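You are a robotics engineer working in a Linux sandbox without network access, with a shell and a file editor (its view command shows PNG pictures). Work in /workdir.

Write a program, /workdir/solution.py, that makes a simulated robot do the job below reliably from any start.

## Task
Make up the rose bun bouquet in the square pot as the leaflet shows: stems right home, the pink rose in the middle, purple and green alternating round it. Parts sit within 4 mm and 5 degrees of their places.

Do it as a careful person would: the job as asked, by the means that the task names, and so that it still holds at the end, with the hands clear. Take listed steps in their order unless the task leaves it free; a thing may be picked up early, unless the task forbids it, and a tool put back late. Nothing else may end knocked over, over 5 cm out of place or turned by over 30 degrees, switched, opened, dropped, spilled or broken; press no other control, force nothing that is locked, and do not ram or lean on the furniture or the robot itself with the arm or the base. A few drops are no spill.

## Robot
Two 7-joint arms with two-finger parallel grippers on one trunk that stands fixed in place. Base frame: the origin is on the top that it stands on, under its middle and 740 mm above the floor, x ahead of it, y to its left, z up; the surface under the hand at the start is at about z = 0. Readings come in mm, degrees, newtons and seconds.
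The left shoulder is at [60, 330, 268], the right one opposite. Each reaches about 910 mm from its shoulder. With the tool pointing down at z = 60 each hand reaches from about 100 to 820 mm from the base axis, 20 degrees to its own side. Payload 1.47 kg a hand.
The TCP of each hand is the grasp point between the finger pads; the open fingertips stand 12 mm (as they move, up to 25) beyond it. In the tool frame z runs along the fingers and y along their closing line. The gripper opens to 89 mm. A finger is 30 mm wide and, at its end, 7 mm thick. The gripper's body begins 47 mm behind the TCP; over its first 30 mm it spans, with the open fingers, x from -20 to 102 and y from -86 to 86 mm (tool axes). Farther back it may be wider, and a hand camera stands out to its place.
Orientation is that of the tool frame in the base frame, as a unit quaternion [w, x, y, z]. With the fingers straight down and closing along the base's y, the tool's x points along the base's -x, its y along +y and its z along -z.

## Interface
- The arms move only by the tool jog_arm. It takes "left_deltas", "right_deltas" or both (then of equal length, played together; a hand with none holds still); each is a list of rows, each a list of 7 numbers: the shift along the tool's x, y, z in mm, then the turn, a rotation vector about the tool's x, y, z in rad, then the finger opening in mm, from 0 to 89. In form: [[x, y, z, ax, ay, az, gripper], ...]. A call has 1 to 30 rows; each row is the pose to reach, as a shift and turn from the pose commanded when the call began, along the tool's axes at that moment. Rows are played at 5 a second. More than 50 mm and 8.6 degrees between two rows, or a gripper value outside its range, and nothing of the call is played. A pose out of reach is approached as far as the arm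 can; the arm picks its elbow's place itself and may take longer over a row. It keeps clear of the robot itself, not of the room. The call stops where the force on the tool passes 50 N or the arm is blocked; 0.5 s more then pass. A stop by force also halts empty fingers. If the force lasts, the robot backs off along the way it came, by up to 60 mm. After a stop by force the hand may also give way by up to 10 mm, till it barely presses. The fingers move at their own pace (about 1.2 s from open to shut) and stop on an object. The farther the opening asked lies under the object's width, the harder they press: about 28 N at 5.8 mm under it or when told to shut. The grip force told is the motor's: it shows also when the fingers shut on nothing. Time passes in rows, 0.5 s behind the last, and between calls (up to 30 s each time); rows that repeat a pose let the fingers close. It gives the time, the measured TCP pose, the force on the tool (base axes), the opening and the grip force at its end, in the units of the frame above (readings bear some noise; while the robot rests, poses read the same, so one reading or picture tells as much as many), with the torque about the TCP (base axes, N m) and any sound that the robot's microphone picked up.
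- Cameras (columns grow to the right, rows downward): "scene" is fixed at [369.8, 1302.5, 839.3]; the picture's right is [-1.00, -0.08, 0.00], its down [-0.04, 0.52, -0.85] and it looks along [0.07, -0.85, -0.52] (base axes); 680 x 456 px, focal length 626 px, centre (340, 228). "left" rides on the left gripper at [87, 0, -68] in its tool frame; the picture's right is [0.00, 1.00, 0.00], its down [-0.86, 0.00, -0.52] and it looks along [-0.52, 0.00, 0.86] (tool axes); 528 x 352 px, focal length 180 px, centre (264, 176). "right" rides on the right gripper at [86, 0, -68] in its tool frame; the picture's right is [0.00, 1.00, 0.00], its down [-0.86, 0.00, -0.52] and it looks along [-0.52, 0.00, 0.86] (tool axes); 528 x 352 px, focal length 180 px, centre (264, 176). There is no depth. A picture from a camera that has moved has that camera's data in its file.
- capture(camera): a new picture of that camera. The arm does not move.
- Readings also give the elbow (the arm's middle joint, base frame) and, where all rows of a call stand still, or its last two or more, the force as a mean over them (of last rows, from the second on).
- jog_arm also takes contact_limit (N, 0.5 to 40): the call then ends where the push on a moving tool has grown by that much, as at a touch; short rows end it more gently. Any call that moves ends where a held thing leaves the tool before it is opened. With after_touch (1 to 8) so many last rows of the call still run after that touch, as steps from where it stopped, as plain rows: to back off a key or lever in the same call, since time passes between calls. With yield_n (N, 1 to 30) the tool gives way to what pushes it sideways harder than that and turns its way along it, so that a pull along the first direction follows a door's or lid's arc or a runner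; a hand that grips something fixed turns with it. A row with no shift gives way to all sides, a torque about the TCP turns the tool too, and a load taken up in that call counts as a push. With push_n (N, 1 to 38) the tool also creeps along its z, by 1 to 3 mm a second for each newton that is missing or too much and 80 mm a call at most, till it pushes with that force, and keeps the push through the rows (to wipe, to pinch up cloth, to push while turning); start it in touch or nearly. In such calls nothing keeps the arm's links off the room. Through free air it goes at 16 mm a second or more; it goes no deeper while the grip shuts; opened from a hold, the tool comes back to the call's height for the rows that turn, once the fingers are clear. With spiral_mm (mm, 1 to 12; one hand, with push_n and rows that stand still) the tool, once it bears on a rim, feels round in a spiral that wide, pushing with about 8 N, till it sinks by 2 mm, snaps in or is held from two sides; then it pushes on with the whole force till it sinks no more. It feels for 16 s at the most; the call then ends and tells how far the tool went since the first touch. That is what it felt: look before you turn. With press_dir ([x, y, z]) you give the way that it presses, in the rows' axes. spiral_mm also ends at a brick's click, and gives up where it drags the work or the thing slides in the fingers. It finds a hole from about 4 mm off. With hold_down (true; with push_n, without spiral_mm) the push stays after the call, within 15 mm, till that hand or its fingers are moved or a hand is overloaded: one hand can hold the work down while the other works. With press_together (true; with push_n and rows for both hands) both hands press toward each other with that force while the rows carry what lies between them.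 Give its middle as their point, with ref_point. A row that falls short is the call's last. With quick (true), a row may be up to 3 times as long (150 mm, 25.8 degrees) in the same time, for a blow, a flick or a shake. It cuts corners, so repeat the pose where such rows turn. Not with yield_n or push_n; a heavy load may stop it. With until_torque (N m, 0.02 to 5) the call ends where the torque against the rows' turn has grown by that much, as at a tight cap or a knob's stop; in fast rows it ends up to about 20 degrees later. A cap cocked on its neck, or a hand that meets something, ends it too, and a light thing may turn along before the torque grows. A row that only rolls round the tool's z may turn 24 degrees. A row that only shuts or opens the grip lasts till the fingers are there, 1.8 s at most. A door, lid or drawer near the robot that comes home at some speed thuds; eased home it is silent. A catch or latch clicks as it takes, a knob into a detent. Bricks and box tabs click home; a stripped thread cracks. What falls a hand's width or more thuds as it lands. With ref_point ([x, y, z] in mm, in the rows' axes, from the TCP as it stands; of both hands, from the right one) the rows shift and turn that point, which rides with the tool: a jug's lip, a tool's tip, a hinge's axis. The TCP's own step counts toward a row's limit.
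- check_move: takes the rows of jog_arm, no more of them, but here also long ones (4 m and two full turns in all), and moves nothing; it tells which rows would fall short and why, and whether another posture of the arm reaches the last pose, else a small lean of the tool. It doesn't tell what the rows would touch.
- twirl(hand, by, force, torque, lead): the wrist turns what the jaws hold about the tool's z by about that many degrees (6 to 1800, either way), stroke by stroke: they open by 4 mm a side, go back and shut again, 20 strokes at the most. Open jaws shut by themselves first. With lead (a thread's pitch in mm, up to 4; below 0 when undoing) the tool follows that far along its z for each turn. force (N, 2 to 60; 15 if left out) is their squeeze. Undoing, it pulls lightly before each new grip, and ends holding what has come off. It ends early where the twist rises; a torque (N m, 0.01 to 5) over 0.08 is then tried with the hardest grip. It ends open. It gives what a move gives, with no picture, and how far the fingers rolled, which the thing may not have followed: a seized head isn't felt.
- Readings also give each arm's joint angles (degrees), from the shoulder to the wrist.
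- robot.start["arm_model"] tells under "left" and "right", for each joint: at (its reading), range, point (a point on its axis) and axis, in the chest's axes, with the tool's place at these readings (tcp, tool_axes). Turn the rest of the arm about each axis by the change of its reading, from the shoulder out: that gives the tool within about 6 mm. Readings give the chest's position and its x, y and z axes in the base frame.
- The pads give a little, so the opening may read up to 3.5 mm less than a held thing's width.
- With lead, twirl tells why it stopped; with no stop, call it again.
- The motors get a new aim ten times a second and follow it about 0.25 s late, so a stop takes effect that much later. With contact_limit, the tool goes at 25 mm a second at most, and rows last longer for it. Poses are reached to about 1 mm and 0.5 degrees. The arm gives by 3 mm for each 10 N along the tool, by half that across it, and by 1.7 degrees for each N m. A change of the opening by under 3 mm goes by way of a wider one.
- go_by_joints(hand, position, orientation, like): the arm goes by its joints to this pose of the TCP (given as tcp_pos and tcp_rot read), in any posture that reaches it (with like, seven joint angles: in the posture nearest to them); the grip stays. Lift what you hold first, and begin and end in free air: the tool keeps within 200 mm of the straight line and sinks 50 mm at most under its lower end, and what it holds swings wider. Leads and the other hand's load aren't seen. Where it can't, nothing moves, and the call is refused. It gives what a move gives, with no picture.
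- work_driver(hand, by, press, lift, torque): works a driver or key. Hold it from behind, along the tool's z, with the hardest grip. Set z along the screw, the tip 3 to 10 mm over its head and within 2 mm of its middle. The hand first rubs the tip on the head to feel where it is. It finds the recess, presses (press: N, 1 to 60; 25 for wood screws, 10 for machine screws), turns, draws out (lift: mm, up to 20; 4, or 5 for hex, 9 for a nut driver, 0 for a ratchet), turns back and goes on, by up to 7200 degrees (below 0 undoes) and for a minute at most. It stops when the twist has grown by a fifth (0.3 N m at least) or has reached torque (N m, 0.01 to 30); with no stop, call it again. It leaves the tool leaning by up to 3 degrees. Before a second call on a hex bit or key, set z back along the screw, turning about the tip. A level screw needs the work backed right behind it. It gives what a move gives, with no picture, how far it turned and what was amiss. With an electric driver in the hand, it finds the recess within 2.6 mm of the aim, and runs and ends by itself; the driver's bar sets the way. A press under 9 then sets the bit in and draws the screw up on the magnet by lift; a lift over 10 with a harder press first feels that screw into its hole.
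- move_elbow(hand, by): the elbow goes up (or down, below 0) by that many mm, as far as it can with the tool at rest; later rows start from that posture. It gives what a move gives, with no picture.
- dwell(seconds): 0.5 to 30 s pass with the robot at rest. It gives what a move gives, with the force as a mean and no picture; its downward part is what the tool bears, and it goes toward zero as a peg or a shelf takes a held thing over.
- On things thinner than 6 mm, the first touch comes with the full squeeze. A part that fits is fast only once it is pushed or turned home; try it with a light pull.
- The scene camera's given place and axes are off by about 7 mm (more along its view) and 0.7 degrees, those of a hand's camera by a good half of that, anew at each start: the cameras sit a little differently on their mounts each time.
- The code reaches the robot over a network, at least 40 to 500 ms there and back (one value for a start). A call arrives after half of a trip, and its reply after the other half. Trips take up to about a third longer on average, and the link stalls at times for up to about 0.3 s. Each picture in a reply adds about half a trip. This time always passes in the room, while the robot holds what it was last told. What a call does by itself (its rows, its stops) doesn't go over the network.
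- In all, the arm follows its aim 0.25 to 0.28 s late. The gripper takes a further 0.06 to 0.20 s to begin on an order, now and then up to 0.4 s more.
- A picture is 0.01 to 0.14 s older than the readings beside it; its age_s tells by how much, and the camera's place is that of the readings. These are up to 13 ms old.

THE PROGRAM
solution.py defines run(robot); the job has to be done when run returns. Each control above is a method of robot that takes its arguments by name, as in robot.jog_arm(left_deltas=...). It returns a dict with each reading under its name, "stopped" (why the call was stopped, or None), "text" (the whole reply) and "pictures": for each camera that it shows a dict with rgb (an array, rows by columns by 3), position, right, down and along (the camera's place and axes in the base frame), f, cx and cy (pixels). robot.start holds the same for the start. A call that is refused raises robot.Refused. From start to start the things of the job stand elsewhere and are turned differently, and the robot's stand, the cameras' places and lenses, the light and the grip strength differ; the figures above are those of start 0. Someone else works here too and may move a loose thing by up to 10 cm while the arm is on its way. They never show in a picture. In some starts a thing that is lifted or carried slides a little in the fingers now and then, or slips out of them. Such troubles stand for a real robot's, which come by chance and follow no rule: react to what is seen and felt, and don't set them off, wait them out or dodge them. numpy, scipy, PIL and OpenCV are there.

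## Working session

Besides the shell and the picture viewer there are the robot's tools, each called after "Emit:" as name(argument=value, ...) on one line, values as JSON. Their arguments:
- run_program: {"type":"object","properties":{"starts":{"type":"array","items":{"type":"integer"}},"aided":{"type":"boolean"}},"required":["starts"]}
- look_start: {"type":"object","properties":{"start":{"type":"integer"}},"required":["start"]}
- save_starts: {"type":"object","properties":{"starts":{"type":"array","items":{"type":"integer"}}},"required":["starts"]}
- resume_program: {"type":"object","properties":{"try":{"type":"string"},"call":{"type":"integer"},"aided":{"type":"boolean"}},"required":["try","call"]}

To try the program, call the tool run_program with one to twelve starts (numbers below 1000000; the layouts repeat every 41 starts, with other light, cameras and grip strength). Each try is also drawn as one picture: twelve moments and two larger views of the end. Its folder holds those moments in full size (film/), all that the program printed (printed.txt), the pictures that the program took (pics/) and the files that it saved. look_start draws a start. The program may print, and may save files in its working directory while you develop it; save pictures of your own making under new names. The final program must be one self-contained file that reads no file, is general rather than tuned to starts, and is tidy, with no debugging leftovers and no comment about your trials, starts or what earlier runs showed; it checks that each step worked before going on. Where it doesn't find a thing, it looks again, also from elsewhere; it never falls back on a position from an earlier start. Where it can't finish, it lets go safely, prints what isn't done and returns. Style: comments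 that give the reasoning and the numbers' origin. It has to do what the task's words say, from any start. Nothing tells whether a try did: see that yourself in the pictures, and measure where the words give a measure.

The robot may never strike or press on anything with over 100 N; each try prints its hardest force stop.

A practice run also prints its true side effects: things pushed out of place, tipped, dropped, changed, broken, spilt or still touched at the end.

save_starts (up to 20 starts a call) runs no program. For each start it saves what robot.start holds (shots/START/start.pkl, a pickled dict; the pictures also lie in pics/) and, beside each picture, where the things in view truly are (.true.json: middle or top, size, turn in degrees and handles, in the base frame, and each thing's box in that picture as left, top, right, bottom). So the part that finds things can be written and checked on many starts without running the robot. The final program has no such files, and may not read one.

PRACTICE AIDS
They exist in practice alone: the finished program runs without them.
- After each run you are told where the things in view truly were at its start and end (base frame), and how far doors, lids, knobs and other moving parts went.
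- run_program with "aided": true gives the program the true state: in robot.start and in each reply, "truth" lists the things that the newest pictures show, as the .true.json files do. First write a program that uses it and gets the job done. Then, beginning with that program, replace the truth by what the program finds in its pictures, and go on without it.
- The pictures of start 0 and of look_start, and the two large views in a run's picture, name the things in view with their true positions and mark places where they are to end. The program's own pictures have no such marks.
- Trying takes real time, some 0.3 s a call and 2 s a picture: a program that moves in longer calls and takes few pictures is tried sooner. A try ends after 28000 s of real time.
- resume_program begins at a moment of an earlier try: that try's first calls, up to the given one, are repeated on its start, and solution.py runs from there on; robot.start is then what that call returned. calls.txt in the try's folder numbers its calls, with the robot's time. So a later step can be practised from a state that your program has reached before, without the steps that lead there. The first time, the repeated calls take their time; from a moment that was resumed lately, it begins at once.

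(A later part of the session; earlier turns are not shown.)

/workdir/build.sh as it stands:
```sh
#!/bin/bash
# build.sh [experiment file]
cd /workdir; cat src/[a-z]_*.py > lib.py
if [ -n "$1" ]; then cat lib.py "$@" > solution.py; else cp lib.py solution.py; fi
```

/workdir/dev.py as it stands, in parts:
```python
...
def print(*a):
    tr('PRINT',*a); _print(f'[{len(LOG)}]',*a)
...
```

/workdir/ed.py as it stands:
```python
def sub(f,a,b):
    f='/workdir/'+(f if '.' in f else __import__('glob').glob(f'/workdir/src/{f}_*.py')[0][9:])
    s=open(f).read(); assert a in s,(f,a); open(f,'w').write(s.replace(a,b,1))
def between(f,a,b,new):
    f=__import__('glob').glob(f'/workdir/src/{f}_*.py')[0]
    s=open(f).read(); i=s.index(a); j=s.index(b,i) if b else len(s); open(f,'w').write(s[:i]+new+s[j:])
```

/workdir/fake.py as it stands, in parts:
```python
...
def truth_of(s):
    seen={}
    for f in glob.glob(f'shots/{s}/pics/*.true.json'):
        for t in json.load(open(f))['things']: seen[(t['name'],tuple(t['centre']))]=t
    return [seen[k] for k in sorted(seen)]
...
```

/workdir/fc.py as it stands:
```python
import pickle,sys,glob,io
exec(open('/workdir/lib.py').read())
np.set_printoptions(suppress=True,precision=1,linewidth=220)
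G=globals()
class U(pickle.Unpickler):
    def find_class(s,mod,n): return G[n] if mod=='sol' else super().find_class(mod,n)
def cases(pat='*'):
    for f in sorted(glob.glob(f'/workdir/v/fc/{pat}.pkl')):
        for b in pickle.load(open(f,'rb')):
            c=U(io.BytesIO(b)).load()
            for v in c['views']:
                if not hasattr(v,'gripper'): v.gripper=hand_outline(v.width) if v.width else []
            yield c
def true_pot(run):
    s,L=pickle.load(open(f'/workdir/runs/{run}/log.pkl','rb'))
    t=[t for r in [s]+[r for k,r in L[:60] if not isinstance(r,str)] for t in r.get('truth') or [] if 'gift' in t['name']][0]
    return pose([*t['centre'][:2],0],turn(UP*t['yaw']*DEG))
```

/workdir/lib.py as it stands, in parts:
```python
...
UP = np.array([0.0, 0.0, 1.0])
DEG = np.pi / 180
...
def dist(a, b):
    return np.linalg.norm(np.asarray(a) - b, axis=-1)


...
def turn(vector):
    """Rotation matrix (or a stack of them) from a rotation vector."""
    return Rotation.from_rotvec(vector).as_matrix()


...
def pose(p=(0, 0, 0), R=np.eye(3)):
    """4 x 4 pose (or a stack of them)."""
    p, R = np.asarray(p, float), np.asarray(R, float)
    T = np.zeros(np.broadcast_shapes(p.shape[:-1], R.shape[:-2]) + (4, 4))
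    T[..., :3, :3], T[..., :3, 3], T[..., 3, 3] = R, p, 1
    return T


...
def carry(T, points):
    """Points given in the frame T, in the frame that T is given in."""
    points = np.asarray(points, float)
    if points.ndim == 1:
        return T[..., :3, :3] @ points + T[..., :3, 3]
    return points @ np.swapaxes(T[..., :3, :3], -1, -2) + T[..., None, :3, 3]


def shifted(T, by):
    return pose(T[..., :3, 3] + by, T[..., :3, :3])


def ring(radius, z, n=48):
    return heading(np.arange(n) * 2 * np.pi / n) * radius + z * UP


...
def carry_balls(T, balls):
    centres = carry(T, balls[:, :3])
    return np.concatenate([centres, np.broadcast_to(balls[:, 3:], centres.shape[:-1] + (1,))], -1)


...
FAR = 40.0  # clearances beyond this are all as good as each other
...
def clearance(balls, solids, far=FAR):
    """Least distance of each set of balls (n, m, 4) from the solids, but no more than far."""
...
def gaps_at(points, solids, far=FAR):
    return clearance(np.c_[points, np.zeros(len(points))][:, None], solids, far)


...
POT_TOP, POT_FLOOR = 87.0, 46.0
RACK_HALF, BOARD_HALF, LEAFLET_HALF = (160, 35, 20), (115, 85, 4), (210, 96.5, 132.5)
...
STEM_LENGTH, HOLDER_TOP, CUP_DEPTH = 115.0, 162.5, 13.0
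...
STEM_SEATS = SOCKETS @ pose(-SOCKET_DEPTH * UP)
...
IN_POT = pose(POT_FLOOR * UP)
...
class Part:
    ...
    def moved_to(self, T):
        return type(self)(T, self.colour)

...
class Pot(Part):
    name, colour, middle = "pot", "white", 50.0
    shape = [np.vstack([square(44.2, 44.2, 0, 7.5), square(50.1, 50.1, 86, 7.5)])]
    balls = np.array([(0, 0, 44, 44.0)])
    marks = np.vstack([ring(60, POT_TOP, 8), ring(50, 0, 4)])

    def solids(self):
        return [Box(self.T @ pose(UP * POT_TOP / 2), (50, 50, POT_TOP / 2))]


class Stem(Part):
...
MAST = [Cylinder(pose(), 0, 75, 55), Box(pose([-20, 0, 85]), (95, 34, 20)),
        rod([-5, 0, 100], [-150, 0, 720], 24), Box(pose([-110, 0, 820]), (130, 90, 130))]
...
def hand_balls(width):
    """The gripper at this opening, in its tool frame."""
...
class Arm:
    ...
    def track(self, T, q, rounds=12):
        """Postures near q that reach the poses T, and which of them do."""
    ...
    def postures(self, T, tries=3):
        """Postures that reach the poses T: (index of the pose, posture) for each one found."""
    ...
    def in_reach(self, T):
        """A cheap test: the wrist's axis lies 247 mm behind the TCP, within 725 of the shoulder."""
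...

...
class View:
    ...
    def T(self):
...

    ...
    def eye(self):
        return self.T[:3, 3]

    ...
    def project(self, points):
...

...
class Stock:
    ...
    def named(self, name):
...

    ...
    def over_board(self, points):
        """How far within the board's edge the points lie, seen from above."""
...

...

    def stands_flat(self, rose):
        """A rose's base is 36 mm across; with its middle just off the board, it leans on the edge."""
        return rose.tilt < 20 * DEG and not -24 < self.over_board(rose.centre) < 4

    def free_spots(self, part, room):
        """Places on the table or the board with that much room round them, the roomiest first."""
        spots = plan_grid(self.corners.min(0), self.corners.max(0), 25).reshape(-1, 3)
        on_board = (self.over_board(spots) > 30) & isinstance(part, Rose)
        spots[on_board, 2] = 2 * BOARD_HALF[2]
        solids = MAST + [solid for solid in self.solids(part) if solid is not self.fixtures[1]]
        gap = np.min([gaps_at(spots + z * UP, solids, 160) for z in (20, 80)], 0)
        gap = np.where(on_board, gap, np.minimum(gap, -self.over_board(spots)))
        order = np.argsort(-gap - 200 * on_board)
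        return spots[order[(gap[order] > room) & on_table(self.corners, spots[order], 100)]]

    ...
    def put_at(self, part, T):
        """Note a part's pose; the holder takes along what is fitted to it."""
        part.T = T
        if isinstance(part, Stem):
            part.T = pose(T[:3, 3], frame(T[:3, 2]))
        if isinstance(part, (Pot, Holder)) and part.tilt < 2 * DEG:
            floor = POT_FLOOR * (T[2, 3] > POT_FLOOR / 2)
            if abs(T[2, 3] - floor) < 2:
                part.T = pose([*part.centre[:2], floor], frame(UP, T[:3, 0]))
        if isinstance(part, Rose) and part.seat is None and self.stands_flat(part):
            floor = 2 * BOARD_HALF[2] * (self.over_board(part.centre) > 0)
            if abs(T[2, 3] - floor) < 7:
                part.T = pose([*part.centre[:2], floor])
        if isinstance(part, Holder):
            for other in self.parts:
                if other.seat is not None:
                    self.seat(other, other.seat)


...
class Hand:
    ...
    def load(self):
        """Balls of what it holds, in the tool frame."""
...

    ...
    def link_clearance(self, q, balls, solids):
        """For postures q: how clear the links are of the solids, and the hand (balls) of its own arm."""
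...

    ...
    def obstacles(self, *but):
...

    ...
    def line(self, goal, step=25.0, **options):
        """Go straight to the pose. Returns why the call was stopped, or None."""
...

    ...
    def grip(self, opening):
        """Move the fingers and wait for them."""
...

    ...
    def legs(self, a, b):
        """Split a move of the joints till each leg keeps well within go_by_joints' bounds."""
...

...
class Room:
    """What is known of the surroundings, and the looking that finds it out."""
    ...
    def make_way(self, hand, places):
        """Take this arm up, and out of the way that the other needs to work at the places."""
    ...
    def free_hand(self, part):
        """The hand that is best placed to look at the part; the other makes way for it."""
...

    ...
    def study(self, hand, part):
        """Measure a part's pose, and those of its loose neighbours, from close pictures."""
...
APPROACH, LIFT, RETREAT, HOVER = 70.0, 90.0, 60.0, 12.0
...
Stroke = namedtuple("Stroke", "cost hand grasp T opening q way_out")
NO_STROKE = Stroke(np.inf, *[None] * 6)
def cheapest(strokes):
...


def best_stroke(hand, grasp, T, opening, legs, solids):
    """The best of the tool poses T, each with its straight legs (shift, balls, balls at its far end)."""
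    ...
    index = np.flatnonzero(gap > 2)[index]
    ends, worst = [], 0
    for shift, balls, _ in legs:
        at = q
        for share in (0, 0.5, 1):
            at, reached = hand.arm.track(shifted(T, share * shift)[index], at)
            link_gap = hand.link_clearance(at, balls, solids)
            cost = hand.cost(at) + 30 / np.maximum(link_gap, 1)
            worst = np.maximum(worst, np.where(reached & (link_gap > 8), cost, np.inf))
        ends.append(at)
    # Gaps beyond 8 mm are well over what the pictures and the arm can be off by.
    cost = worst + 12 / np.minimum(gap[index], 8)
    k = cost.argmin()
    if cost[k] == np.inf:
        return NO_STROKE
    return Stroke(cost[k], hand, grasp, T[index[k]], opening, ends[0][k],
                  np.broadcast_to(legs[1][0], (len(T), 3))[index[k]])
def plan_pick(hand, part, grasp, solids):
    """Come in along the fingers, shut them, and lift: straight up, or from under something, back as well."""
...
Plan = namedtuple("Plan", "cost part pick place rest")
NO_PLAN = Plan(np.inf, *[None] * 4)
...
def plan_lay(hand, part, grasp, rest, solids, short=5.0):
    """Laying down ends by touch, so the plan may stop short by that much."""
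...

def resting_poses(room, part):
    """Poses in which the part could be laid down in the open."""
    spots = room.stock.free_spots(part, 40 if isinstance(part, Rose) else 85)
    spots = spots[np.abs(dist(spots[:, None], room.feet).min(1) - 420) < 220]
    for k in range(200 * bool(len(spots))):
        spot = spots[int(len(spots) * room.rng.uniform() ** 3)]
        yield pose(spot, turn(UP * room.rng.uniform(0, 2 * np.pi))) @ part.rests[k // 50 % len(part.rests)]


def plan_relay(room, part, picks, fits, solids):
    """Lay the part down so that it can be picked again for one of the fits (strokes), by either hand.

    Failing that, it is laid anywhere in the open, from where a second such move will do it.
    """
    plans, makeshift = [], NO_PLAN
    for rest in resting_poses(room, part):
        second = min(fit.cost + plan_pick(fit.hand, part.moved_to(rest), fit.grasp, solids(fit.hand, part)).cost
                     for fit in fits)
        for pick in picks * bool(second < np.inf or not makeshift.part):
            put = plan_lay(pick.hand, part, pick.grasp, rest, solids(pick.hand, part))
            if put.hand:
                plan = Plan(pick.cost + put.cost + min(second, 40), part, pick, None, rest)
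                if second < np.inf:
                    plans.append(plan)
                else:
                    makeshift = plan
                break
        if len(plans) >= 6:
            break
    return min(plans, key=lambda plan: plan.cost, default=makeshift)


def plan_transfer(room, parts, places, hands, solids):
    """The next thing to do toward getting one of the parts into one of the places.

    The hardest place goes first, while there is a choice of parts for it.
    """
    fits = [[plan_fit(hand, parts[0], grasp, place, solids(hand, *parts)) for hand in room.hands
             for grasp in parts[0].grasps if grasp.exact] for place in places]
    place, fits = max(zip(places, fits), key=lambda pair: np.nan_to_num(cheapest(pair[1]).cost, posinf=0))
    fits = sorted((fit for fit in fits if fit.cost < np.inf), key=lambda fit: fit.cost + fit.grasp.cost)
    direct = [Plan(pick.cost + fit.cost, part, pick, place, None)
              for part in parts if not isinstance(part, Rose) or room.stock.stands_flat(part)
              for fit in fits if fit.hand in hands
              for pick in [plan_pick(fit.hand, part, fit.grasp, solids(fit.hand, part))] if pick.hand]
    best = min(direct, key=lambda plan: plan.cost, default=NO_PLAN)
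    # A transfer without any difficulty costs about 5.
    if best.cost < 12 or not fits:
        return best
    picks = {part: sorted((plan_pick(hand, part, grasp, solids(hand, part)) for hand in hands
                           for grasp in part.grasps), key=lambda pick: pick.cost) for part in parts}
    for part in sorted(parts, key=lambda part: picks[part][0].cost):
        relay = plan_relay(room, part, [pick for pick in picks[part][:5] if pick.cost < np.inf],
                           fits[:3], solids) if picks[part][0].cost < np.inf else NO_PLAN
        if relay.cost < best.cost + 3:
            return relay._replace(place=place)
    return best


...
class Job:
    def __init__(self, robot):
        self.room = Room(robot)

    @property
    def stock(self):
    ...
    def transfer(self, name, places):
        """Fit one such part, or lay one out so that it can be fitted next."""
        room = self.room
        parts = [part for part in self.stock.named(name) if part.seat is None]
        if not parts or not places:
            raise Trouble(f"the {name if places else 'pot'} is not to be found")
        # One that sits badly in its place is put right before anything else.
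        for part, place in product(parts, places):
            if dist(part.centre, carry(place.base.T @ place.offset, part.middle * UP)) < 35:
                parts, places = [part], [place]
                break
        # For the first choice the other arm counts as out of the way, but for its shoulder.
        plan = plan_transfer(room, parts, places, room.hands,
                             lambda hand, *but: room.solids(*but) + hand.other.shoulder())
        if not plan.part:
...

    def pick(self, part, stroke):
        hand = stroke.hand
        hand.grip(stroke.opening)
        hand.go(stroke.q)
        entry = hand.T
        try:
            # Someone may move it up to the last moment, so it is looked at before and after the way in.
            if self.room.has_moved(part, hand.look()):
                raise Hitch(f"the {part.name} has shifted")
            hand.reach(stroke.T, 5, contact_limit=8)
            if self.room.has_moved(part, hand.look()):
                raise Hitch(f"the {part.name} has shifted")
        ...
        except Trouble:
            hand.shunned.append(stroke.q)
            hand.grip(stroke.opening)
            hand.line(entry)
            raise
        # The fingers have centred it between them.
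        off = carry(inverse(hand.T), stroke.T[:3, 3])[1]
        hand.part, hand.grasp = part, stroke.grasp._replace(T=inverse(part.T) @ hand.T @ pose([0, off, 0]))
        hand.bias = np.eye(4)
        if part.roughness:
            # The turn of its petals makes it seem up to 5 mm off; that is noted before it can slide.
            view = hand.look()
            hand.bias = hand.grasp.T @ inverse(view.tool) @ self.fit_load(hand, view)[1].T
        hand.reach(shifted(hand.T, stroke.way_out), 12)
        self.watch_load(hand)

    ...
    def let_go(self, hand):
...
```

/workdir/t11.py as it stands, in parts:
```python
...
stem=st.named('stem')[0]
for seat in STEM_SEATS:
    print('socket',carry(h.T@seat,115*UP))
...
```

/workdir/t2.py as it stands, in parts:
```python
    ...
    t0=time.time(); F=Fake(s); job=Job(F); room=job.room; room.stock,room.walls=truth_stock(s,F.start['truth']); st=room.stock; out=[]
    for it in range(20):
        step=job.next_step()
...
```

```bash
cd /workdir && cat t10.py | head -30; python3 - <<'E'
from ed import *
between('k','def best_stroke','def plan_pick','''def best_stroke(hand, grasp, T, opening, legs, solids):
    """The best of the tool poses T, each with its straight legs (shift, balls, balls at its far end).

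    The first leg is the way in, the second the way out; a third leads to a bend in the way in.
    """
    gap = np.where(hand.arm.in_reach(T), FAR, 0)
    for count, (shift, balls, far_balls) in enumerate(legs):
        for share in (0, 0.12, 0.3, 0.5, 0.75, 1):
            live = gap > 2
            at = carry_balls(shifted(T, share * shift)[live], far_balls if share > 0.7 else balls)
            # The far ends are where free moves begin, and those are less exact.
            gap[live] = np.minimum(gap[live], clearance(at, solids, 15) - 5 * share ** 2 * (count < 2))
    index, q = hand.arm.postures(T[gap > 2], 3 if (gap > 2).sum() > 8 else 8)
    if not len(q):
        return NO_STROKE
    index = np.flatnonzero(gap > 2)[index]
    ends, worst = [], 0
    for shift, balls, _ in legs:
        at = q
        for share in (0, 0.5, 1):
            at, reached = hand.arm.track(shifted(T, share * shift)[index], at)
            link_gap = hand.link_clearance(at, balls, solids)
            cost = hand.cost(at) + 30 / np.maximum(link_gap, 1)
            worst = np.maximum(worst, np.where(reached & (link_gap > 5), cost, np.inf))
        ends.append(at)
    # Gaps beyond 8 mm are well over what the pictures and the arm can be off by.
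    cost = worst + 12 / np.minimum(gap[index], 8)
    k = cost.argmin()
    if cost[k] == np.inf:
        return NO_STROKE
    return Stroke(cost[k], hand, grasp, T[index[k]], opening, ends[0][k],
                  np.broadcast_to(legs[1][0], (len(T), 3))[index[k]])


''')
E
./build.sh; sed -i 's/for seat in STEM_SEATS:/for seat in STEM_SEATS[int(sys.argv[2]):][:1]:/' t11.py; OMP_NUM_THREADS=1 python3 t11.py 17 2; cat v/g25.txt
```

```text
import pickle,re,glob,sys
exec(open('lib.py').read()); np.set_printoptions(suppress=True,precision=0,linewidth=220)
s,L=pickle.load(open('runs/019_start17/log.pkl','rb')); A={h:Arm(s,h) for h in HANDS}
def own(h,q,w):
    a=A[h]; links=a.balls(q[None])[0]; hb=carry_balls(a.forward(q)[0],hand_balls(w)); o=[]
    for sel in (hb[:,3]>9,hb[:,3]<=9):
        b=hb[sel]; g=dist(b[:,None,:3],links[None,:12,:3])-b[:,None,3]-links[None,:12,3]
        o+= [g[:,:1].min(),g[:,1:5].min(),g[:,5:8].min(),clearance(b[None],a.column,200)[0]]
    g=dist(links[12:,None,:3],links[None,:7,:3])-links[12:,None,3]-links[None,:7,3]
    return np.array(o+[g.min(),clearance(hb[None],MAST,200)[0],clearance(links[None],MAST,200)[0]])
seen=set()
print('big: l1 l2 l3 col | small: l1 l2 l3 col | fore-upper | mast hand, links')
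for f in sorted(glob.glob('runs/01[3-9]*/trace.txt')):
    w={h:89 for h in HANDS}
    for l in open(f):
        m=re.search(r"jog_arm (\w+) .* w ([\d.]+)",l)
        if m: w[m[1]]=float(m[2])
        m=re.search(r"\[(\d+)\] REFUSED go_by_joints (.*?) \{'hand': '(\w+)'.*'like': (\[.*\])",l)
        if m:
            q=np.radians(eval(m[4])); k=(m[3],tuple((q*12).round()))
            if k in seen: continue
            seen.add(k); print(f[5:-10],m[1],m[3],np.degrees(q),own(m[3],q,w[m[3]]),m[2][:20])
print('accepted, tightest')
R=[]
for f in sorted(glob.glob('runs/01[6-9]*/log.pkl')):
    s,L=pickle.load(open(f,'rb')); last={}
    for n,(k,r) in enumerate([x for x in L if not isinstance(x[1],str)]):
        if k in('go_by_joints','jog_arm'):
            for h in HANDS:
                if h+'_joint angles' in r:
pot [232. 331.   0.] walls [(array([[-0.99,  0.12, -0.  ]]), array([-650.74]))]
socket [173.78 355.71 167.41]
   left 25 13.8 [ 22. -46. -14. 146. 169. -82. 171.] awk [7.68 5.56] link [17.54 12.95]
   left 35 17.7 [  8. -69.  -5. 153.  -9. 108. -18.] awk [ 9.38 10.81] link [13.89 23.01]
```

```bash
cd /workdir && OMP_NUM_THREADS=1 python3 t10.py | cut -c1-200 | tail -60; cat v/g25.txt
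```

```text
017_start6 271 left [-16.  51.   1.  60.  -4.  75. -35.] [552. 465. 338. 200. 593. 523. 420. 200. 134. 200. 200.] it found no way ther
017_start6 415 left [ 46. -57.  -4.  96.  -9. 102.  46.] [328. 311. 285. 200. 311. 314. 319. 200. 125. 200. 196.] it found no way ther
017_start7 313 right [-33. -83.  -1. 107. -30. 135.  86.] [228. 181. 159. 200. 198. 157. 159. 200. 120. 183.  78.] it found no way ther
017_start8 124 left [-17.  18.   7. 115. -31.  81. 149.] [309. 311. 311. 200. 329. 350. 383. 200. 116. 200. 200.] it found no way ther
017_start8 323 right [-56. -35.  36. 104.  -5. 171. 168.] [208. 111.  79. 200. 195.  84.  41. 200. 121. 195. 102.] it found no way ther
017_start8 324 right [-45. -30.  32. 102.  -5. 161. 160.] [202. 116. 100. 200. 170.  81.  69. 200. 122. 200. 112.] it found no way ther
018_start17 302 left [  -1.  -36.    7.  140. -106.  -25.  -52.] [243. 225. 291. 200. 363. 344. 462. 200.  99. 200. 183.] it found no way ther
018_start17 311 left [ -54.  -24.    1.  132.  -89.   -5. -110.] [326. 323. 331. 200. 462. 456. 516. 200. 105. 200. 163.] it found no way ther
018_start17 313 left [ -64.  -20.   -4.  130.  -51.   32. -102.] [356. 364. 362. 200. 442. 468. 501. 200. 107. 200. 174.] it found no way ther
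018_start17 565 left [-20. -29.  -6. 135.  86.  -2.  98.] [319. 327. 339. 200. 453. 480. 516. 200. 103. 200. 182.] it found no way ther
019_start11 196 left [  32.   35.   -3.   63.    5.  111. -148.] [407. 323. 214. 200. 405. 351. 278. 200. 134. 200. 185.] it found no way ther
019_start12 152 left [ -5.  32.  18.  58.  30. 132.  69.] [370. 272. 165. 200. 348. 251. 178. 200. 134. 200. 191.] it found no way ther
019_start15 208 right [ 32. -13.   1. 128.  84.  38. 102.] [361. 364. 361. 200. 467. 462. 493. 200. 108. 200. 187.] it found no way ther
019_start15 211 right [ 45.   4.   7. 115. -14.  38. -59.] [419. 397. 362. 200. 466. 470. 484. 200. 116. 200. 161.] it found no way ther
019_start16 92 left [ -9.  60.   8.  28.  55. 131.  96.] [451. 331. 178. 200. 441. 322. 198. 200. 130. 200. 193.] it found no way ther
019_start17 97 left [-73. -27.  -3. 148.  14. 122. -10.] [ 16.  37. 164.  31. -16.  -1. 178.   3.  94. 200. 152.] it found no way ther
019_start17 128 left [-72. -25.  -3. 147.  14. 121. -11.] [ 19.  38. 165.  33. -13.   1. 179.   4.  94. 200. 155.] it found no way ther
019_start17 162 left [-72. -26.  -2. 148.  14. 121. -11.] [ 17.  36. 165.  32. -14.  -1. 179.   4.  94. 200. 152.] it found no way ther
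019_start17 241 left [ -7. -80. -16. 155.  -6. 110.  -6.] [ 16.  50. 182.  55.   2.  40. 211.  19.  88. 200. 166.] it found no way ther
019_start17 242 left [ -6. -77. -15. 149.  -5. 113.  -6.] [ 34.  66. 183.  84.   8.  46. 206.  46.  93. 200. 167.] it found no way ther
019_start17 276 left [-65. -25.  -4. 146.  14. 118.   8.] [ 30.  61. 179.  46.  -0.  26. 186.  15.  95. 200. 157.] it found no way ther
019_start17 389 left [-67. -27.  -1. 147.  11. 116.   5.] [ 29.  49. 179.  42.  -2.  15. 192.   7.  94. 200. 150.] it found no way ther
019_start17 571 left [-60. -25.  -3. 146.   7. 115.  11.] [ 37.  60. 183.  48.   6.  28. 194.  12.  95. 200. 160.] it found no way ther
019_start17 1057 left [-72.  22. -14.  94.  21.  94. -47.] [375. 349. 305. 200. 366. 359. 339. 200. 126. 200. 200.] it found no way ther
019_start17 1392 left [-75.  21.  -9. 101.  30.  53. -38.] [453. 424. 357. 200. 509. 495. 463. 200. 123. 200. 200.] it found no way ther
019_start18 182 right [ 48.  10.  -8. 110.  99.  44. -17.] [446. 413. 361. 200. 560. 546. 508. 200. 119. 200. 183.] it found no way ther
019_start18 221 left [ 58.  -5. -15. 126. -60.   9. -29.] [383. 373. 351. 200. 486. 507. 516. 200. 109. 200. 182.] it found no way ther
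019_start18 272 left [-22. -11.  -2. 119. -74. -14. 114.] [396. 366. 325. 200. 527. 524. 506. 200. 113. 200. 200.] it found no way ther
019_start18 274 left [ -31.  -38.   13.  124. -155.  -79.  110.] [154. 116. 180. 194. 153. 116. 232. 184. 110. 200. 144.] it found no way ther
019_start18 274 left [ -24.  -25.    4.  122. -112.  -46.  109.] [297. 266. 260. 200. 397. 369. 412. 200. 111. 200. 181.] it found no way ther
019_start25 157 left [-15.  31.  -1.  60.  43. 126.  76.] [400. 307. 186. 200. 386. 303. 212. 200. 134. 200. 199.] it found no way ther
019_start25 236 left [-34.  -3.   7. 122. -30.  21.  66.] [410. 390. 361. 200. 507. 512. 522. 200. 112. 200. 200.] it found no way ther
019_start25 300 left [ 49.  30.  -8.  61. -39. 122. -83.] [409. 319. 204. 200. 399. 326. 236. 200. 134. 200. 184.] it found no way ther
019_start9 94 right [  74.   -2.    3.  110.  -52.   41. -129.] [413. 410. 362. 200. 523. 515. 492. 200. 118. 200.  80.] it found no way ther
019_start9 198 left [131. -32.  17. 144.  27. 125.  95.] [ 49.  27. 145.  78.  51.  -3. 155.  82.  96. 200. 108.] it found no way ther
019_start9 200 left [128. -34.  14. 146.  23. 119.  93.] [ 51.  17. 156.  78.  34. -17. 175.  62.  95. 177.  89.] it found no way ther
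019_start9 418 left [ 31.   0.  -7. 102.  74.  -9. -23.] [471. 414. 334. 200. 609. 574. 515. 200. 122. 200. 187.] it found no way ther
019_start9 420 left [ 75. -35. -17. 123. 150. -81.  24.] [127. 112. 133. 172. 185. 223. 250. 200. 111. 200. 132.] it found no way ther
019_start9 420 left [ 49. -18.  -8. 113. 111. -46.   1.] [343. 307. 266. 200. 434. 432. 429. 200. 117. 200. 176.] it found no way ther
accepted, tightest
017_start7 92 go_by_joints left [-74. -32.  -8. 153.  29. 114.  17.] [ 26.  25. 192.  44.  37.   2. 205.  55.  90. 200. 139.] False
019_start9 200 go_by_joints left [124. -36.  11. 148.  19. 112.  91.] [ 45.  23. 176.  68.  33.   4. 207.  49.  94. 142.  77.] False
019_start17 390 go_by_joints left [-62. -28.  -2. 147.   9. 114.  14.] [ 33.  57. 187.  46.   5.  27. 199.  13.  94. 200. 150.] False
019_start17 131 go_by_joints left [-62. -27.  -2. 145.  10. 117.  -4.] [ 37.  51. 178.  50.   6.  16. 195.  16.  96. 200. 154.] True
019_start17 100 go_by_joints left [-63. -24.  -3. 144.  12. 118.  -2.] [ 38.  56. 178.  52.   6.  20. 191.  19.  96. 200. 160.] False
019_start17 164 go_by_joints left [-69. -28.  -2. 146.  10. 117.  -8.] [ 36.  47. 179.  49.   7.  13. 198.  15.  95. 200. 150.] True
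016_start3 372 go_by_joints left [-28. -64.   3. 152.  19. 110.  25.] [ 27.  31. 201.  61.  22.   8. 213.  43.  91. 200. 133.] False
016_start3 128 go_by_joints left [-26. -59. -11. 156.   7. 108.   6.] [ 21.  42. 186.  31.  11.  25. 218.  10.  88. 200. 147.] False
019_start17 243 go_by_joints left [ -6. -75. -15. 146.  -4. 114.  -6.] [ 41.  76. 185.  93.  13.  54. 204.  56.  95. 200. 168.] False
019_start17 160 go_by_joints left [-67. -40.  14. 148.  13. 112.  10.] [ 33.  41. 191.  52.  13.  18. 211.  25.  94. 200. 132.] False
019_start17 304 go_by_joints left [ -6. -74. -15. 146.  -4. 114.  -6.] [ 42.  77. 184.  95.  13.  55. 203.  57.  95. 200. 169.] False
019_start17 471 go_by_joints left [ -6. -75. -14. 146.  -4. 114.  -6.] [ 42.  77. 185.  95.  14.  56. 204.  57.  95. 200. 168.] False
019_start17 597 go_by_joints left [ -6. -74. -15. 146.  -4. 114.  -6.] [ 43.  78. 185.  96.  14.  56. 203.  58.  95. 200. 169.] False
019_start17 389 go_by_joints left [-62. -29.   1. 146.   7. 112.  20.] [ 40.  66. 195.  53.  14.  40. 208.  21.  95. 200. 148.] False
019_start17 572 go_by_joints left [-53. -24.  -5. 146.   4. 112.  22.] [ 45.  76. 194.  54.  17.  50. 205.  21.  95. 200. 166.] False
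016_start3 252 jog_arm left [ 76. -72.   1. 170. -13.  92.  36.] [ 20.  58. 222.  35.  73. 124. 265.  65.  53. 166. 167.] False
019_start17 276 go_by_joints left [-59. -23.  -6. 144.  14. 114.  27.] [ 44.  69. 197.  61.  20.  36. 198.  34.  96. 200. 165.] False
019_start17 242 go_by_joints left [ -6. -73. -14. 143.  -4. 115.  -6.] [ 52.  85. 186. 107.  21.  61. 202.  70.  97. 200. 168.] False
017_start7 102 go_by_joints left [  -8.  -58.   -1.  158.  -14.   91. -152.] [ 22.  54. 191.  59.  98. 138. 278. 101.  85. 200. 167.] False
019_start17 470 go_by_joints left [ -5. -73. -14. 143.  -4. 115.  -6.] [ 53.  86. 186. 108.  22.  62. 201.  71.  97. 200. 169.] False
```

```bash
cd /workdir && cat > t13.py <<'E'
from t2 import *
for s in range(30):
    tr=truth_of(s); p=[t for t in tr if 'gift' in t['name']]
    if not p: print(s,'no pot'); continue
    p=p[0]; T=pose([*p['centre'][:2],0],turn(UP*p['yaw']*DEG))
    cups=carry(T@IN_POT@STEM_SEATS,STEM_LENGTH*UP); feet=np.array([[60,330],[60,-330]])
    print(s,T[:2,3],p['yaw'],'cup-column',dist(cups[:,None,:2],feet).min().round(),'cup-mast',dist(cups[:,:2],[0,0]).min().round(),'far',dist(cups[:,None,:2],feet).min(1).max().round())
for t in truth_of(17): print(t['name'],t['centre'],t.get('size'),t.get('yaw'),t.get('tilt'))
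E
OMP_NUM_THREADS=1 python3 t13.py; cat v/g25.txt v/g0.txt
```

```text
0 [346. 177.] 163.0 cup-column 274.0 cup-mast 325.0 far 379.0
1 [414. 241.] -35.0 cup-column 308.0 cup-mast 420.0 far 424.0
2 [ 364. -281.] 107.0 cup-column 260.0 cup-mast 398.0 far 360.0
3 [213. 239.] -127.0 cup-column 135.0 cup-mast 275.0 far 231.0
4 [405. 235.] 151.0 cup-column 306.0 cup-mast 407.0 far 413.0
5 [418. -30.] -74.0 cup-column 409.0 cup-mast 363.0 far 494.0
6 [419. 253.] 49.0 cup-column 307.0 cup-mast 434.0 far 428.0
7 [280. 323.] -80.0 cup-column 171.0 cup-mast 365.0 far 275.0
8 [377. 209.] -143.0 cup-column 278.0 cup-mast 382.0 far 401.0
9 [384. 242.] -43.0 cup-column 276.0 cup-mast 401.0 far 397.0
10 [378. 188.] 82.0 cup-column 295.0 cup-mast 360.0 far 405.0
11 [399.  11.] 66.0 cup-column 409.0 cup-mast 340.0 far 496.0
12 [354. 159.] 133.0 cup-column 286.0 cup-mast 332.0 far 397.0
13 [395. 376.] 35.0 cup-column 279.0 cup-mast 496.0 far 399.0
14 [400. 181.] 133.0 cup-column 313.0 cup-mast 383.0 far 431.0
15 [396. 127.] -1.0 cup-column 332.0 cup-mast 360.0 far 454.0
16 [482. 196.] 36.0 cup-column 380.0 cup-mast 467.0 far 505.0
17 [232. 331.] -68.0 cup-column 117.0 cup-mast 343.0 far 231.0
18 [373. 229.] 106.0 cup-column 267.0 cup-mast 384.0 far 391.0
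19 [399. 161.] -150.0 cup-column 317.0 cup-mast 382.0 far 441.0
20 [326. 204.] 141.0 cup-column 243.0 cup-mast 329.0 far 350.0
21 [457. 187.] -130.0 cup-column 366.0 cup-mast 434.0 far 480.0
22 [382. 196.] -127.0 cup-column 296.0 cup-mast 370.0 far 404.0
23 [368. 180.] -148.0 cup-column 281.0 cup-mast 363.0 far 404.0
24 [409. 149.] -154.0 cup-column 331.0 cup-mast 388.0 far 456.0
25 [452. 230.] -11.0 cup-column 360.0 cup-mast 444.0 far 454.0
26 [264.  85.] -51.0 cup-column 277.0 cup-mast 221.0 far 367.0
27 [549. 278.] -137.0 cup-column 429.0 cup-mast 561.0 far 555.0
28 [427.  99.] -177.0 cup-column 371.0 cup-mast 388.0 far 496.0
29 [405. 250.] -56.0 cup-column 291.0 cup-mast 432.0 far 417.0
bun board [211.0, 100.0, 4.0] [230.0, 170.0, 8.0] -106.0 0
cupped stem [387.0, 365.0, 15.0] [55.0, 52.0, 115.0] -38.0 78
cupped stem [453.0, 738.0, 15.0] [55.0, 52.0, 115.0] -135.0 78
cupped stem [512.0, 442.0, 15.0] [55.0, 52.0, 115.0] 178.0 78
cupped stem [513.0, 547.0, 17.0] [55.0, 52.0, 115.0] 174.0 79
green steamed rose [156.0, 34.0, 29.0] [49.0, 49.0, 41.0] 142.0 0
green steamed rose [236.0, 15.0, 29.0] [49.0, 49.0, 41.0] 104.0 0
leaflet [555.0, 42.0, 133.0] [420.0, 193.0, 265.0] -97.0 0
pink steamed rose [211.0, 100.0, 29.0] [49.0, 49.0, 41.0] -106.0 0
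purple steamed rose [125.0, 151.0, 26.0] [49.0, 49.0, 41.0] 173.0 20
purple steamed rose [321.0, 133.0, 26.0] [49.0, 49.0, 41.0] 149.0 21
square gift pot [232.0, 331.0, 44.0] [100.0, 100.0, 87.0] -68.0 0
stem holder [209.0, 584.0, 82.0] [156.0, 156.0, 163.0] -91.0 0
stem rack [348.0, 570.0, 20.0] [320.0, 70.0, 40.0] -90.0 0cat: v/g0.txt: No such file or directory
```

```bash
cd /workdir && python3 - <<'E'
from ed import *
sub('k','link_gap > 5','link_gap > 8')
sub('c','''    marks = np.vstack([ring(60, POT_TOP, 8), ring(50, 0, 4)])
''','''    marks = np.vstack([ring(60, POT_TOP, 8), ring(50, 0, 4)])
    symmetry = QUARTERS
    # It is wider than the fingers open, so they pinch the middle of a wall, which leans out by 4 degrees.
    grasps = [held._replace(T=pose([0, 48, 70], turn([-4 * DEG, 0, 0])) @ held.T)
              for held in (grasp(0, 0, 0, 3, 0, False), grasp(0, 0, 0, 3, 0, False, roll=180))]
''')
sub('k','''def resting_poses''','''def plan_slide(room, pot):
    """Slide the empty pot away from an arm's column, if a cup would come too near it for a hand to fit between.

    A hand needs 130 mm from the column's axis. The pot goes 40 mm, so it stays within 5 cm of its place.
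    """
    def elbow_room(shift):
        cups = carry(shifted(pot.T, shift) @ IN_POT @ STEM_SEATS, STEM_LENGTH * UP)
        return dist(cups[:, None, :2], room.feet[:, :2]).min()

    if elbow_room(0) > 130:
        return NO_STROKE
    sides = carry(pot.T, np.vstack([np.linspace(*carry(T, [(50, -50, z), (50, 50, z)]), 8)
                                    for T in QUARTERS for z in (15, 45, 85)]))
    solids = room.stock.solids(pot) + room.walls + MAST
    for shift in sorted(ring(40, 0, 24), key=elbow_room, reverse=True)[:7]:
        if gaps_at(np.vstack([sides + shift / 2, sides + shift]), solids).min() > 5:
            hand = min(room.hands, key=lambda hand: dist(hand.arm.foot, pot.centre))
            wide, held = hand_balls(25), hand_balls(3)
            return cheapest(best_stroke(hand, grasp, pot.T @ pot.symmetry @ grasp.T, 25,
                                        [(APPROACH * UP, wide, wide), (shift, held, held)], hand.obstacles(pot))
                            for grasp in pot.grasps)
    return NO_STROKE


def resting_poses''')
between('k','def resting_poses','def plan_transfer','''def resting_poses(room, part):
    """Poses in which the part could be laid down in the open."""
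    spots = room.stock.free_spots(part, 40 if isinstance(part, Rose) else 85)
    spots = spots[np.abs(dist(spots[:, None], room.feet).min(1) - 420) < 220]
    for k in range(200 * bool(len(spots))):
        spot = spots[int(len(spots) * room.rng.uniform() ** 3)]
        yield pose(spot, turn(UP * room.rng.uniform(0, 2 * np.pi))) @ part.rests[k * len(part.rests) // 200]


def plan_relay(room, part, picks, fits, solids):
    """Lay the part down so that it can be picked again for one of the fits (strokes), by either hand.

    Failing that, and as a last resort, it is laid anyhow in the open, from where a second such move will do it.
    """
    plans, makeshift = [], NO_PLAN
    for rest in resting_poses(room, part):
        laid = part.moved_to(rest)
        second = min((fit.cost + plan_pick(fit.hand, laid, fit.grasp, solids(fit.hand, part)).cost
                      for fit in fits if room.stock.ready(laid)), default=np.inf)
        for pick in picks * bool(second < np.inf or not makeshift.part):
            put = plan_lay(pick.hand, part, pick.grasp, rest, solids(pick.hand, part))
            if put.hand:
                plan = Plan(pick.cost + put.cost + min(second, 1000), part, pick, None, rest)
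                if second < np.inf:
                    plans.append(plan)
                else:
                    makeshift = plan
                break
        if len(plans) >= 6:
            break
    return min(plans, key=lambda plan: plan.cost, default=makeshift)


''')
sub('k','for part in parts if not isinstance(part, Rose) or room.stock.stands_flat(part)','for part in parts if room.stock.ready(part)')
between('g','    def stands_flat','    def free_spots','''    def ready(self, part):
        """Whether it can be taken as it is to go into its place; a rose must stand flat for that.

        A rose's base is 36 mm across; with its middle just off the board, it leans on the edge.
        """
        return not isinstance(part, Rose) or (part.tilt < 20 * DEG and not -24 < self.over_board(part.centre) < 4)

    def floor_under(self, part):
        return 2 * BOARD_HALF[2] * (self.over_board(part.centre) > 0)

''')
sub('g','''part.seat is None and self.stands_flat(part):
            floor = 2 * BOARD_HALF[2] * (self.over_board(part.centre) > 0)''','''part.seat is None and self.ready(part):
            floor = self.floor_under(part)''')
between('m','    def pick(self','        hand.grip(stroke.opening)\n        hand.go','''    def slide_pot(self, pot):
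        """Get the empty pot clear of the arms' columns, where there is need and room for that."""
        room = self.room
        if self.pot_slid or not plan_slide(room, pot).hand:
            return
        room.study(room.free_hand(pot), pot)
        stroke = plan_slide(room, pot)
        if stroke.hand:
            room.make_way(stroke.hand.other, [pot.centre])
            self.take_hold(pot, stroke)
            self.pot_slid = True
            try:
                stroke.hand.line(shifted(stroke.hand.T, stroke.way_out), 4, contact_limit=8)
            finally:
                self.let_go(stroke.hand)

    def take_hold(self, part, stroke):
        hand = stroke.hand
''')
sub('m','''        hand.bias = np.eye(4)
        if part.roughness:''','''        hand.bias = np.eye(4)

    def pick(self, part, stroke):
        hand = stroke.hand
        self.take_hold(part, stroke)
        if part.roughness:''')
sub('m','''        self.room = Room(robot)
''','''        self.room = Room(robot)
        self.pot_slid = False
''')
sub('m','''        # One that sits badly in''','''        if isinstance(places[0].base, Pot):
            self.slide_pot(places[0].base)
        # One that sits badly in''')
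sub('t2.py','''    for it in range(20):''','''    pot=st.named('pot')[0]; k=plan_slide(room,pot)
    if k.hand: pot.T=shifted(pot.T,k.way_out); out.append(f'slide{k.way_out} {k.cost:.1f} {np.degrees(k.q).round()}')
    for it in range(20):''')
E
./build.sh; OMP_NUM_THREADS=1 python3 t2.py 17; cat v/g25.txt v/g0.txt
```

```text
17 slide[38.64 10.35  0.  ] 4.2 [ -8. -47.   2. 165.   3.  66. 104.] h7l-20 s8l58 s5l35 s5l25 s15l0> s5l35 g11l-26 g5l-0 p9l-0> p5l-0 p9r-0> p5r-0 p6r-14 26
[0] Setback: the left arm was stopped: stopped (left hand): the held thing left the tool; the commanded pose is now the measured one.
[0] Setback: the left hand has lost its load.
[0] Setback: the left hand fell short (stopped in row 8 (left hand): the held thing left the tool; the commanded pose is now the measured one).
[0] Setback: the left hand has lost its load.
[0] Setback: the stem is not to be found.
[0] Setback: the purple rose does not sit right.
[0] Setback: the left arm was stopped: stopped (left hand): the held thing left the tool; the commanded pose is now the measured one.
[0] Setback: the left hand has lost its load.
[0] Setback: seen from close by, the left hand cannot take the purple rose.
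[0] Setback: there is no way to get a purple rose into its place.
[0] Setback: there is no way to get a purple rose into its place.
[0] Setback: seen from close by, the left hand cannot take the purple rose.
[0] Setback: there is no way to get a purple rose into its place.
[0] Setback: there is no way to get a purple rose into its place.
[0] Setback: seen from close by, the right hand cannot take the purple rose.
[0] Setback: there is no way to get a purple rose into its place.
[0] Setback: there is no way to get a purple rose into its place.
[0] Setback: seen from close by, the right hand cannot take the purple rose.
[0] Setback: there is no way to get a purple rose into its place.
[0] Setback: there is no way to get a purple rose into its place.
019_start25 33
```

```bash
cd /workdir && cat > rs.py <<'E'
from fc import *
def rcases(pat='*'):
    for f in sorted(glob.glob(f'/workdir/v/rs/{pat}.pkl')):
        for b in pickle.load(open(f,'rb')): yield U(io.BytesIO(b)).load()
def crops(c,s=48):
    o=[]
    for v in c['views']:
        uv=v.project(np.array(c['truth']['centre'])); r=v.f*40/dist(v.eye,c['truth']['centre'])
        M=np.array([[r/s/2,0,uv[0]-r],[0,r/s/2,uv[1]-r]]); o.append(cv2.warpAffine(v.rgb[...,::-1],M,(4*s,4*s),flags=cv2.INTER_CUBIC|cv2.WARP_INVERSE_MAP))
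    return o
if __name__=='__main__':
    ims=[]
    for c in rcases():
        t=c['truth']; print(c['run'],c['n'],c['part'].name,len(c['views']),t and (t['centre'],t['tilt'],t['yaw'],{k:v for k,v in t.items() if k not in('centre','tilt','yaw','name','size','box')}))
        if c['n'] in (382,547,622,761,841,909,904) : ims+=crops(c,40)
    while len(ims)%8: ims.append(ims[0]*0)
    cv2.imwrite('v/a.png',np.vstack([np.hstack(ims[i:i+8]) for i in range(0,len(ims),8)]))
E
python3 rs.py | cut -c1-200; cat v/g0.txt | tail -3
```

```text
019_start25 327 green rose 2 ([322.0, -57.0, 29.0], 0, 108.0, {'foot_top_z': [8.0, 49.0]})
019_start25 355 green rose 2 ([230.0, -37.0, 29.0], 0, -32.0, {'foot_top_z': [8.0, 49.0]})
019_start25 385 purple rose 2 ([354.0, 90.0, 29.0], 0, 38.0, {'foot_top_z': [8.0, 49.0]})
019_start25 550 purple rose 2 ([414.0, 19.0, 20.0], 166, 31.0, {'foot_top_z': [-8.0, 49.0]})
019_start25 597 purple rose 4 ([394.0, 193.0, 173.0], 144, -9.0, {'foot_top_z': [136.0, 210.0]})
019_start25 604 purple rose 2 ([394.0, 193.0, 173.0], 144, -9.0, {'foot_top_z': [136.0, 210.0]})
019_start25 625 purple rose 2 ([279.0, 109.0, 28.0], 166, 1.0, {'foot_top_z': [0.0, 57.0]})
019_start25 720 purple rose 2 ([287.0, 304.0, 21.0], 0, 172.0, {'foot_top_z': [0.0, 41.0]})
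019_start25 727 purple rose 4 ([287.0, 304.0, 21.0], 0, 172.0, {'foot_top_z': [0.0, 41.0]})
019_start25 759 purple rose 2 ([529.0, 184.0, 23.0], 77, -83.0, {'foot_top_z': [-11.0, 57.0]})
019_start25 764 purple rose 4 ([529.0, 184.0, 23.0], 77, -83.0, {'foot_top_z': [-11.0, 57.0]})
019_start25 769 purple rose 2 ([529.0, 184.0, 23.0], 77, -83.0, {'foot_top_z': [-11.0, 57.0]})
019_start25 775 purple rose 4 ([529.0, 184.0, 23.0], 77, -83.0, {'foot_top_z': [-11.0, 57.0]})
019_start25 780 purple rose 2 ([529.0, 184.0, 23.0], 77, -83.0, {'foot_top_z': [-11.0, 57.0]})
019_start25 786 purple rose 4 ([529.0, 184.0, 23.0], 77, -83.0, {'foot_top_z': [-11.0, 57.0]})
019_start25 838 purple rose 2 ([529.0, 184.0, 23.0], 77, -83.0, {'foot_top_z': [-11.0, 57.0]})
019_start25 844 purple rose 4 ([529.0, 184.0, 23.0], 77, -83.0, {'foot_top_z': [-11.0, 57.0]})
019_start25 849 purple rose 2 ([529.0, 184.0, 23.0], 77, -83.0, {'foot_top_z': [-11.0, 57.0]})
019_start25 855 purple rose 4 ([529.0, 184.0, 23.0], 77, -83.0, {'foot_top_z': [-11.0, 57.0]})
019_start25 860 purple rose 2 ([529.0, 184.0, 23.0], 77, -83.0, {'foot_top_z': [-11.0, 57.0]})
019_start25 867 purple rose 4 ([529.0, 184.0, 23.0], 77, -83.0, {'foot_top_z': [-11.0, 57.0]})
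019_start25 919 purple rose 2 ([529.0, 184.0, 23.0], 77, -83.0, {'foot_top_z': [-11.0, 57.0]})
019_start25 925 purple rose 4 ([529.0, 184.0, 23.0], 77, -83.0, {'foot_top_z': [-11.0, 57.0]})
019_start25 931 purple rose 2 ([529.0, 184.0, 23.0], 77, -83.0, {'foot_top_z': [-11.0, 57.0]})
019_start25 937 purple rose 4 ([529.0, 184.0, 23.0], 77, -83.0, {'foot_top_z': [-11.0, 57.0]})
019_start25 943 purple rose 2 ([529.0, 184.0, 23.0], 77, -83.0, {'foot_top_z': [-11.0, 57.0]})
019_start25 949 purple rose 4 ([529.0, 184.0, 23.0], 77, -83.0, {'foot_top_z': [-11.0, 57.0]})
019_start25 1006 purple rose 2 ([529.0, 184.0, 23.0], 77, -83.0, {'foot_top_z': [-11.0, 57.0]})
019_start25 1012 purple rose 4 ([529.0, 184.0, 23.0], 77, -83.0, {'foot_top_z': [-11.0, 57.0]})
019_start25 1017 purple rose 2 ([529.0, 184.0, 23.0], 77, -83.0, {'foot_top_z': [-11.0, 57.0]})
019_start25 1023 purple rose 4 ([529.0, 184.0, 23.0], 77, -83.0, {'foot_top_z': [-11.0, 57.0]})
019_start25 1029 purple rose 2 ([529.0, 184.0, 23.0], 77, -83.0, {'foot_top_z': [-11.0, 57.0]})
019_start25 1036 purple rose 4 ([529.0, 184.0, 23.0], 77, -83.0, {'foot_top_z': [-11.0, 57.0]})Traceback (most recent call last):
  File "/workdir/rs.py", line 17, in <module>
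    cv2.imwrite('v/a.png',np.vstack([np.hstack(ims[i:i+8]) for i in range(0,len(ims),8)]))
                          ~~~~~~~~~^^^^^^^^^^^^^^^^^^^^^^^^^^^^^^^^^^^^^^^^^^^^^^^^^^^^^^
    return _nx.concatenate(arrs, 0, dtype=dtype, casting=casting)
           ~~~~~~~~~~~~~~~^^^^^^^^^^^^^^^^^^^^^^^^^^^^^^^^^^^^^^^
ValueError: need at least one array to concatenate
```

View /workdir/v/a.png

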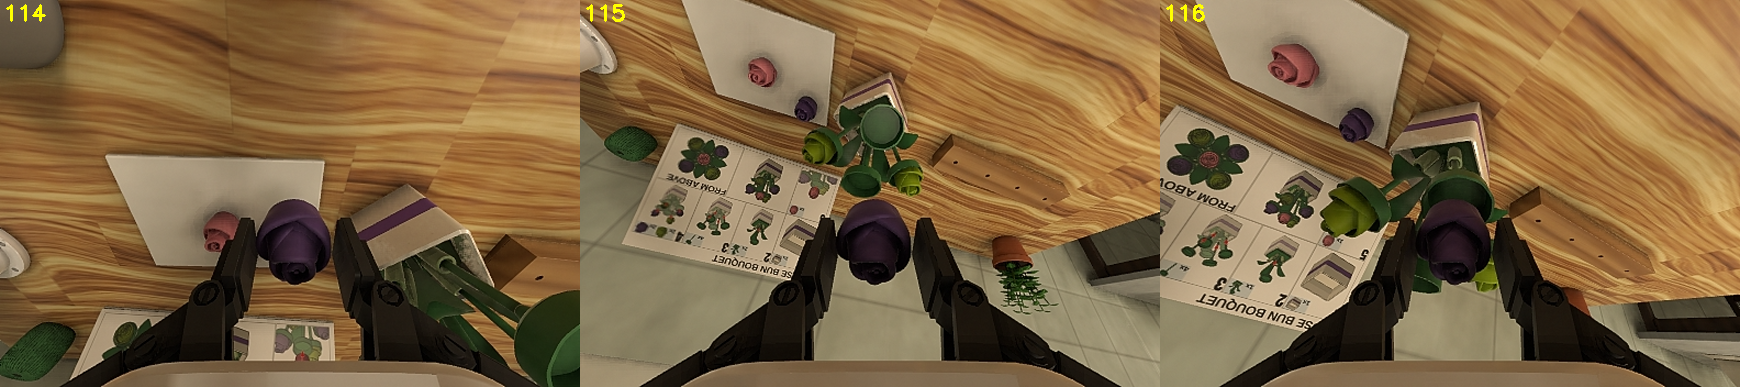

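```bash
cd /workdir && sed -i 's/(382,547,622,761,841,909,904)/(385,550,625,597,727,764,844,1012)/' rs.py && python3 rs.py >/dev/null; ls v/rs
```

```text
019_start25.pkl
```

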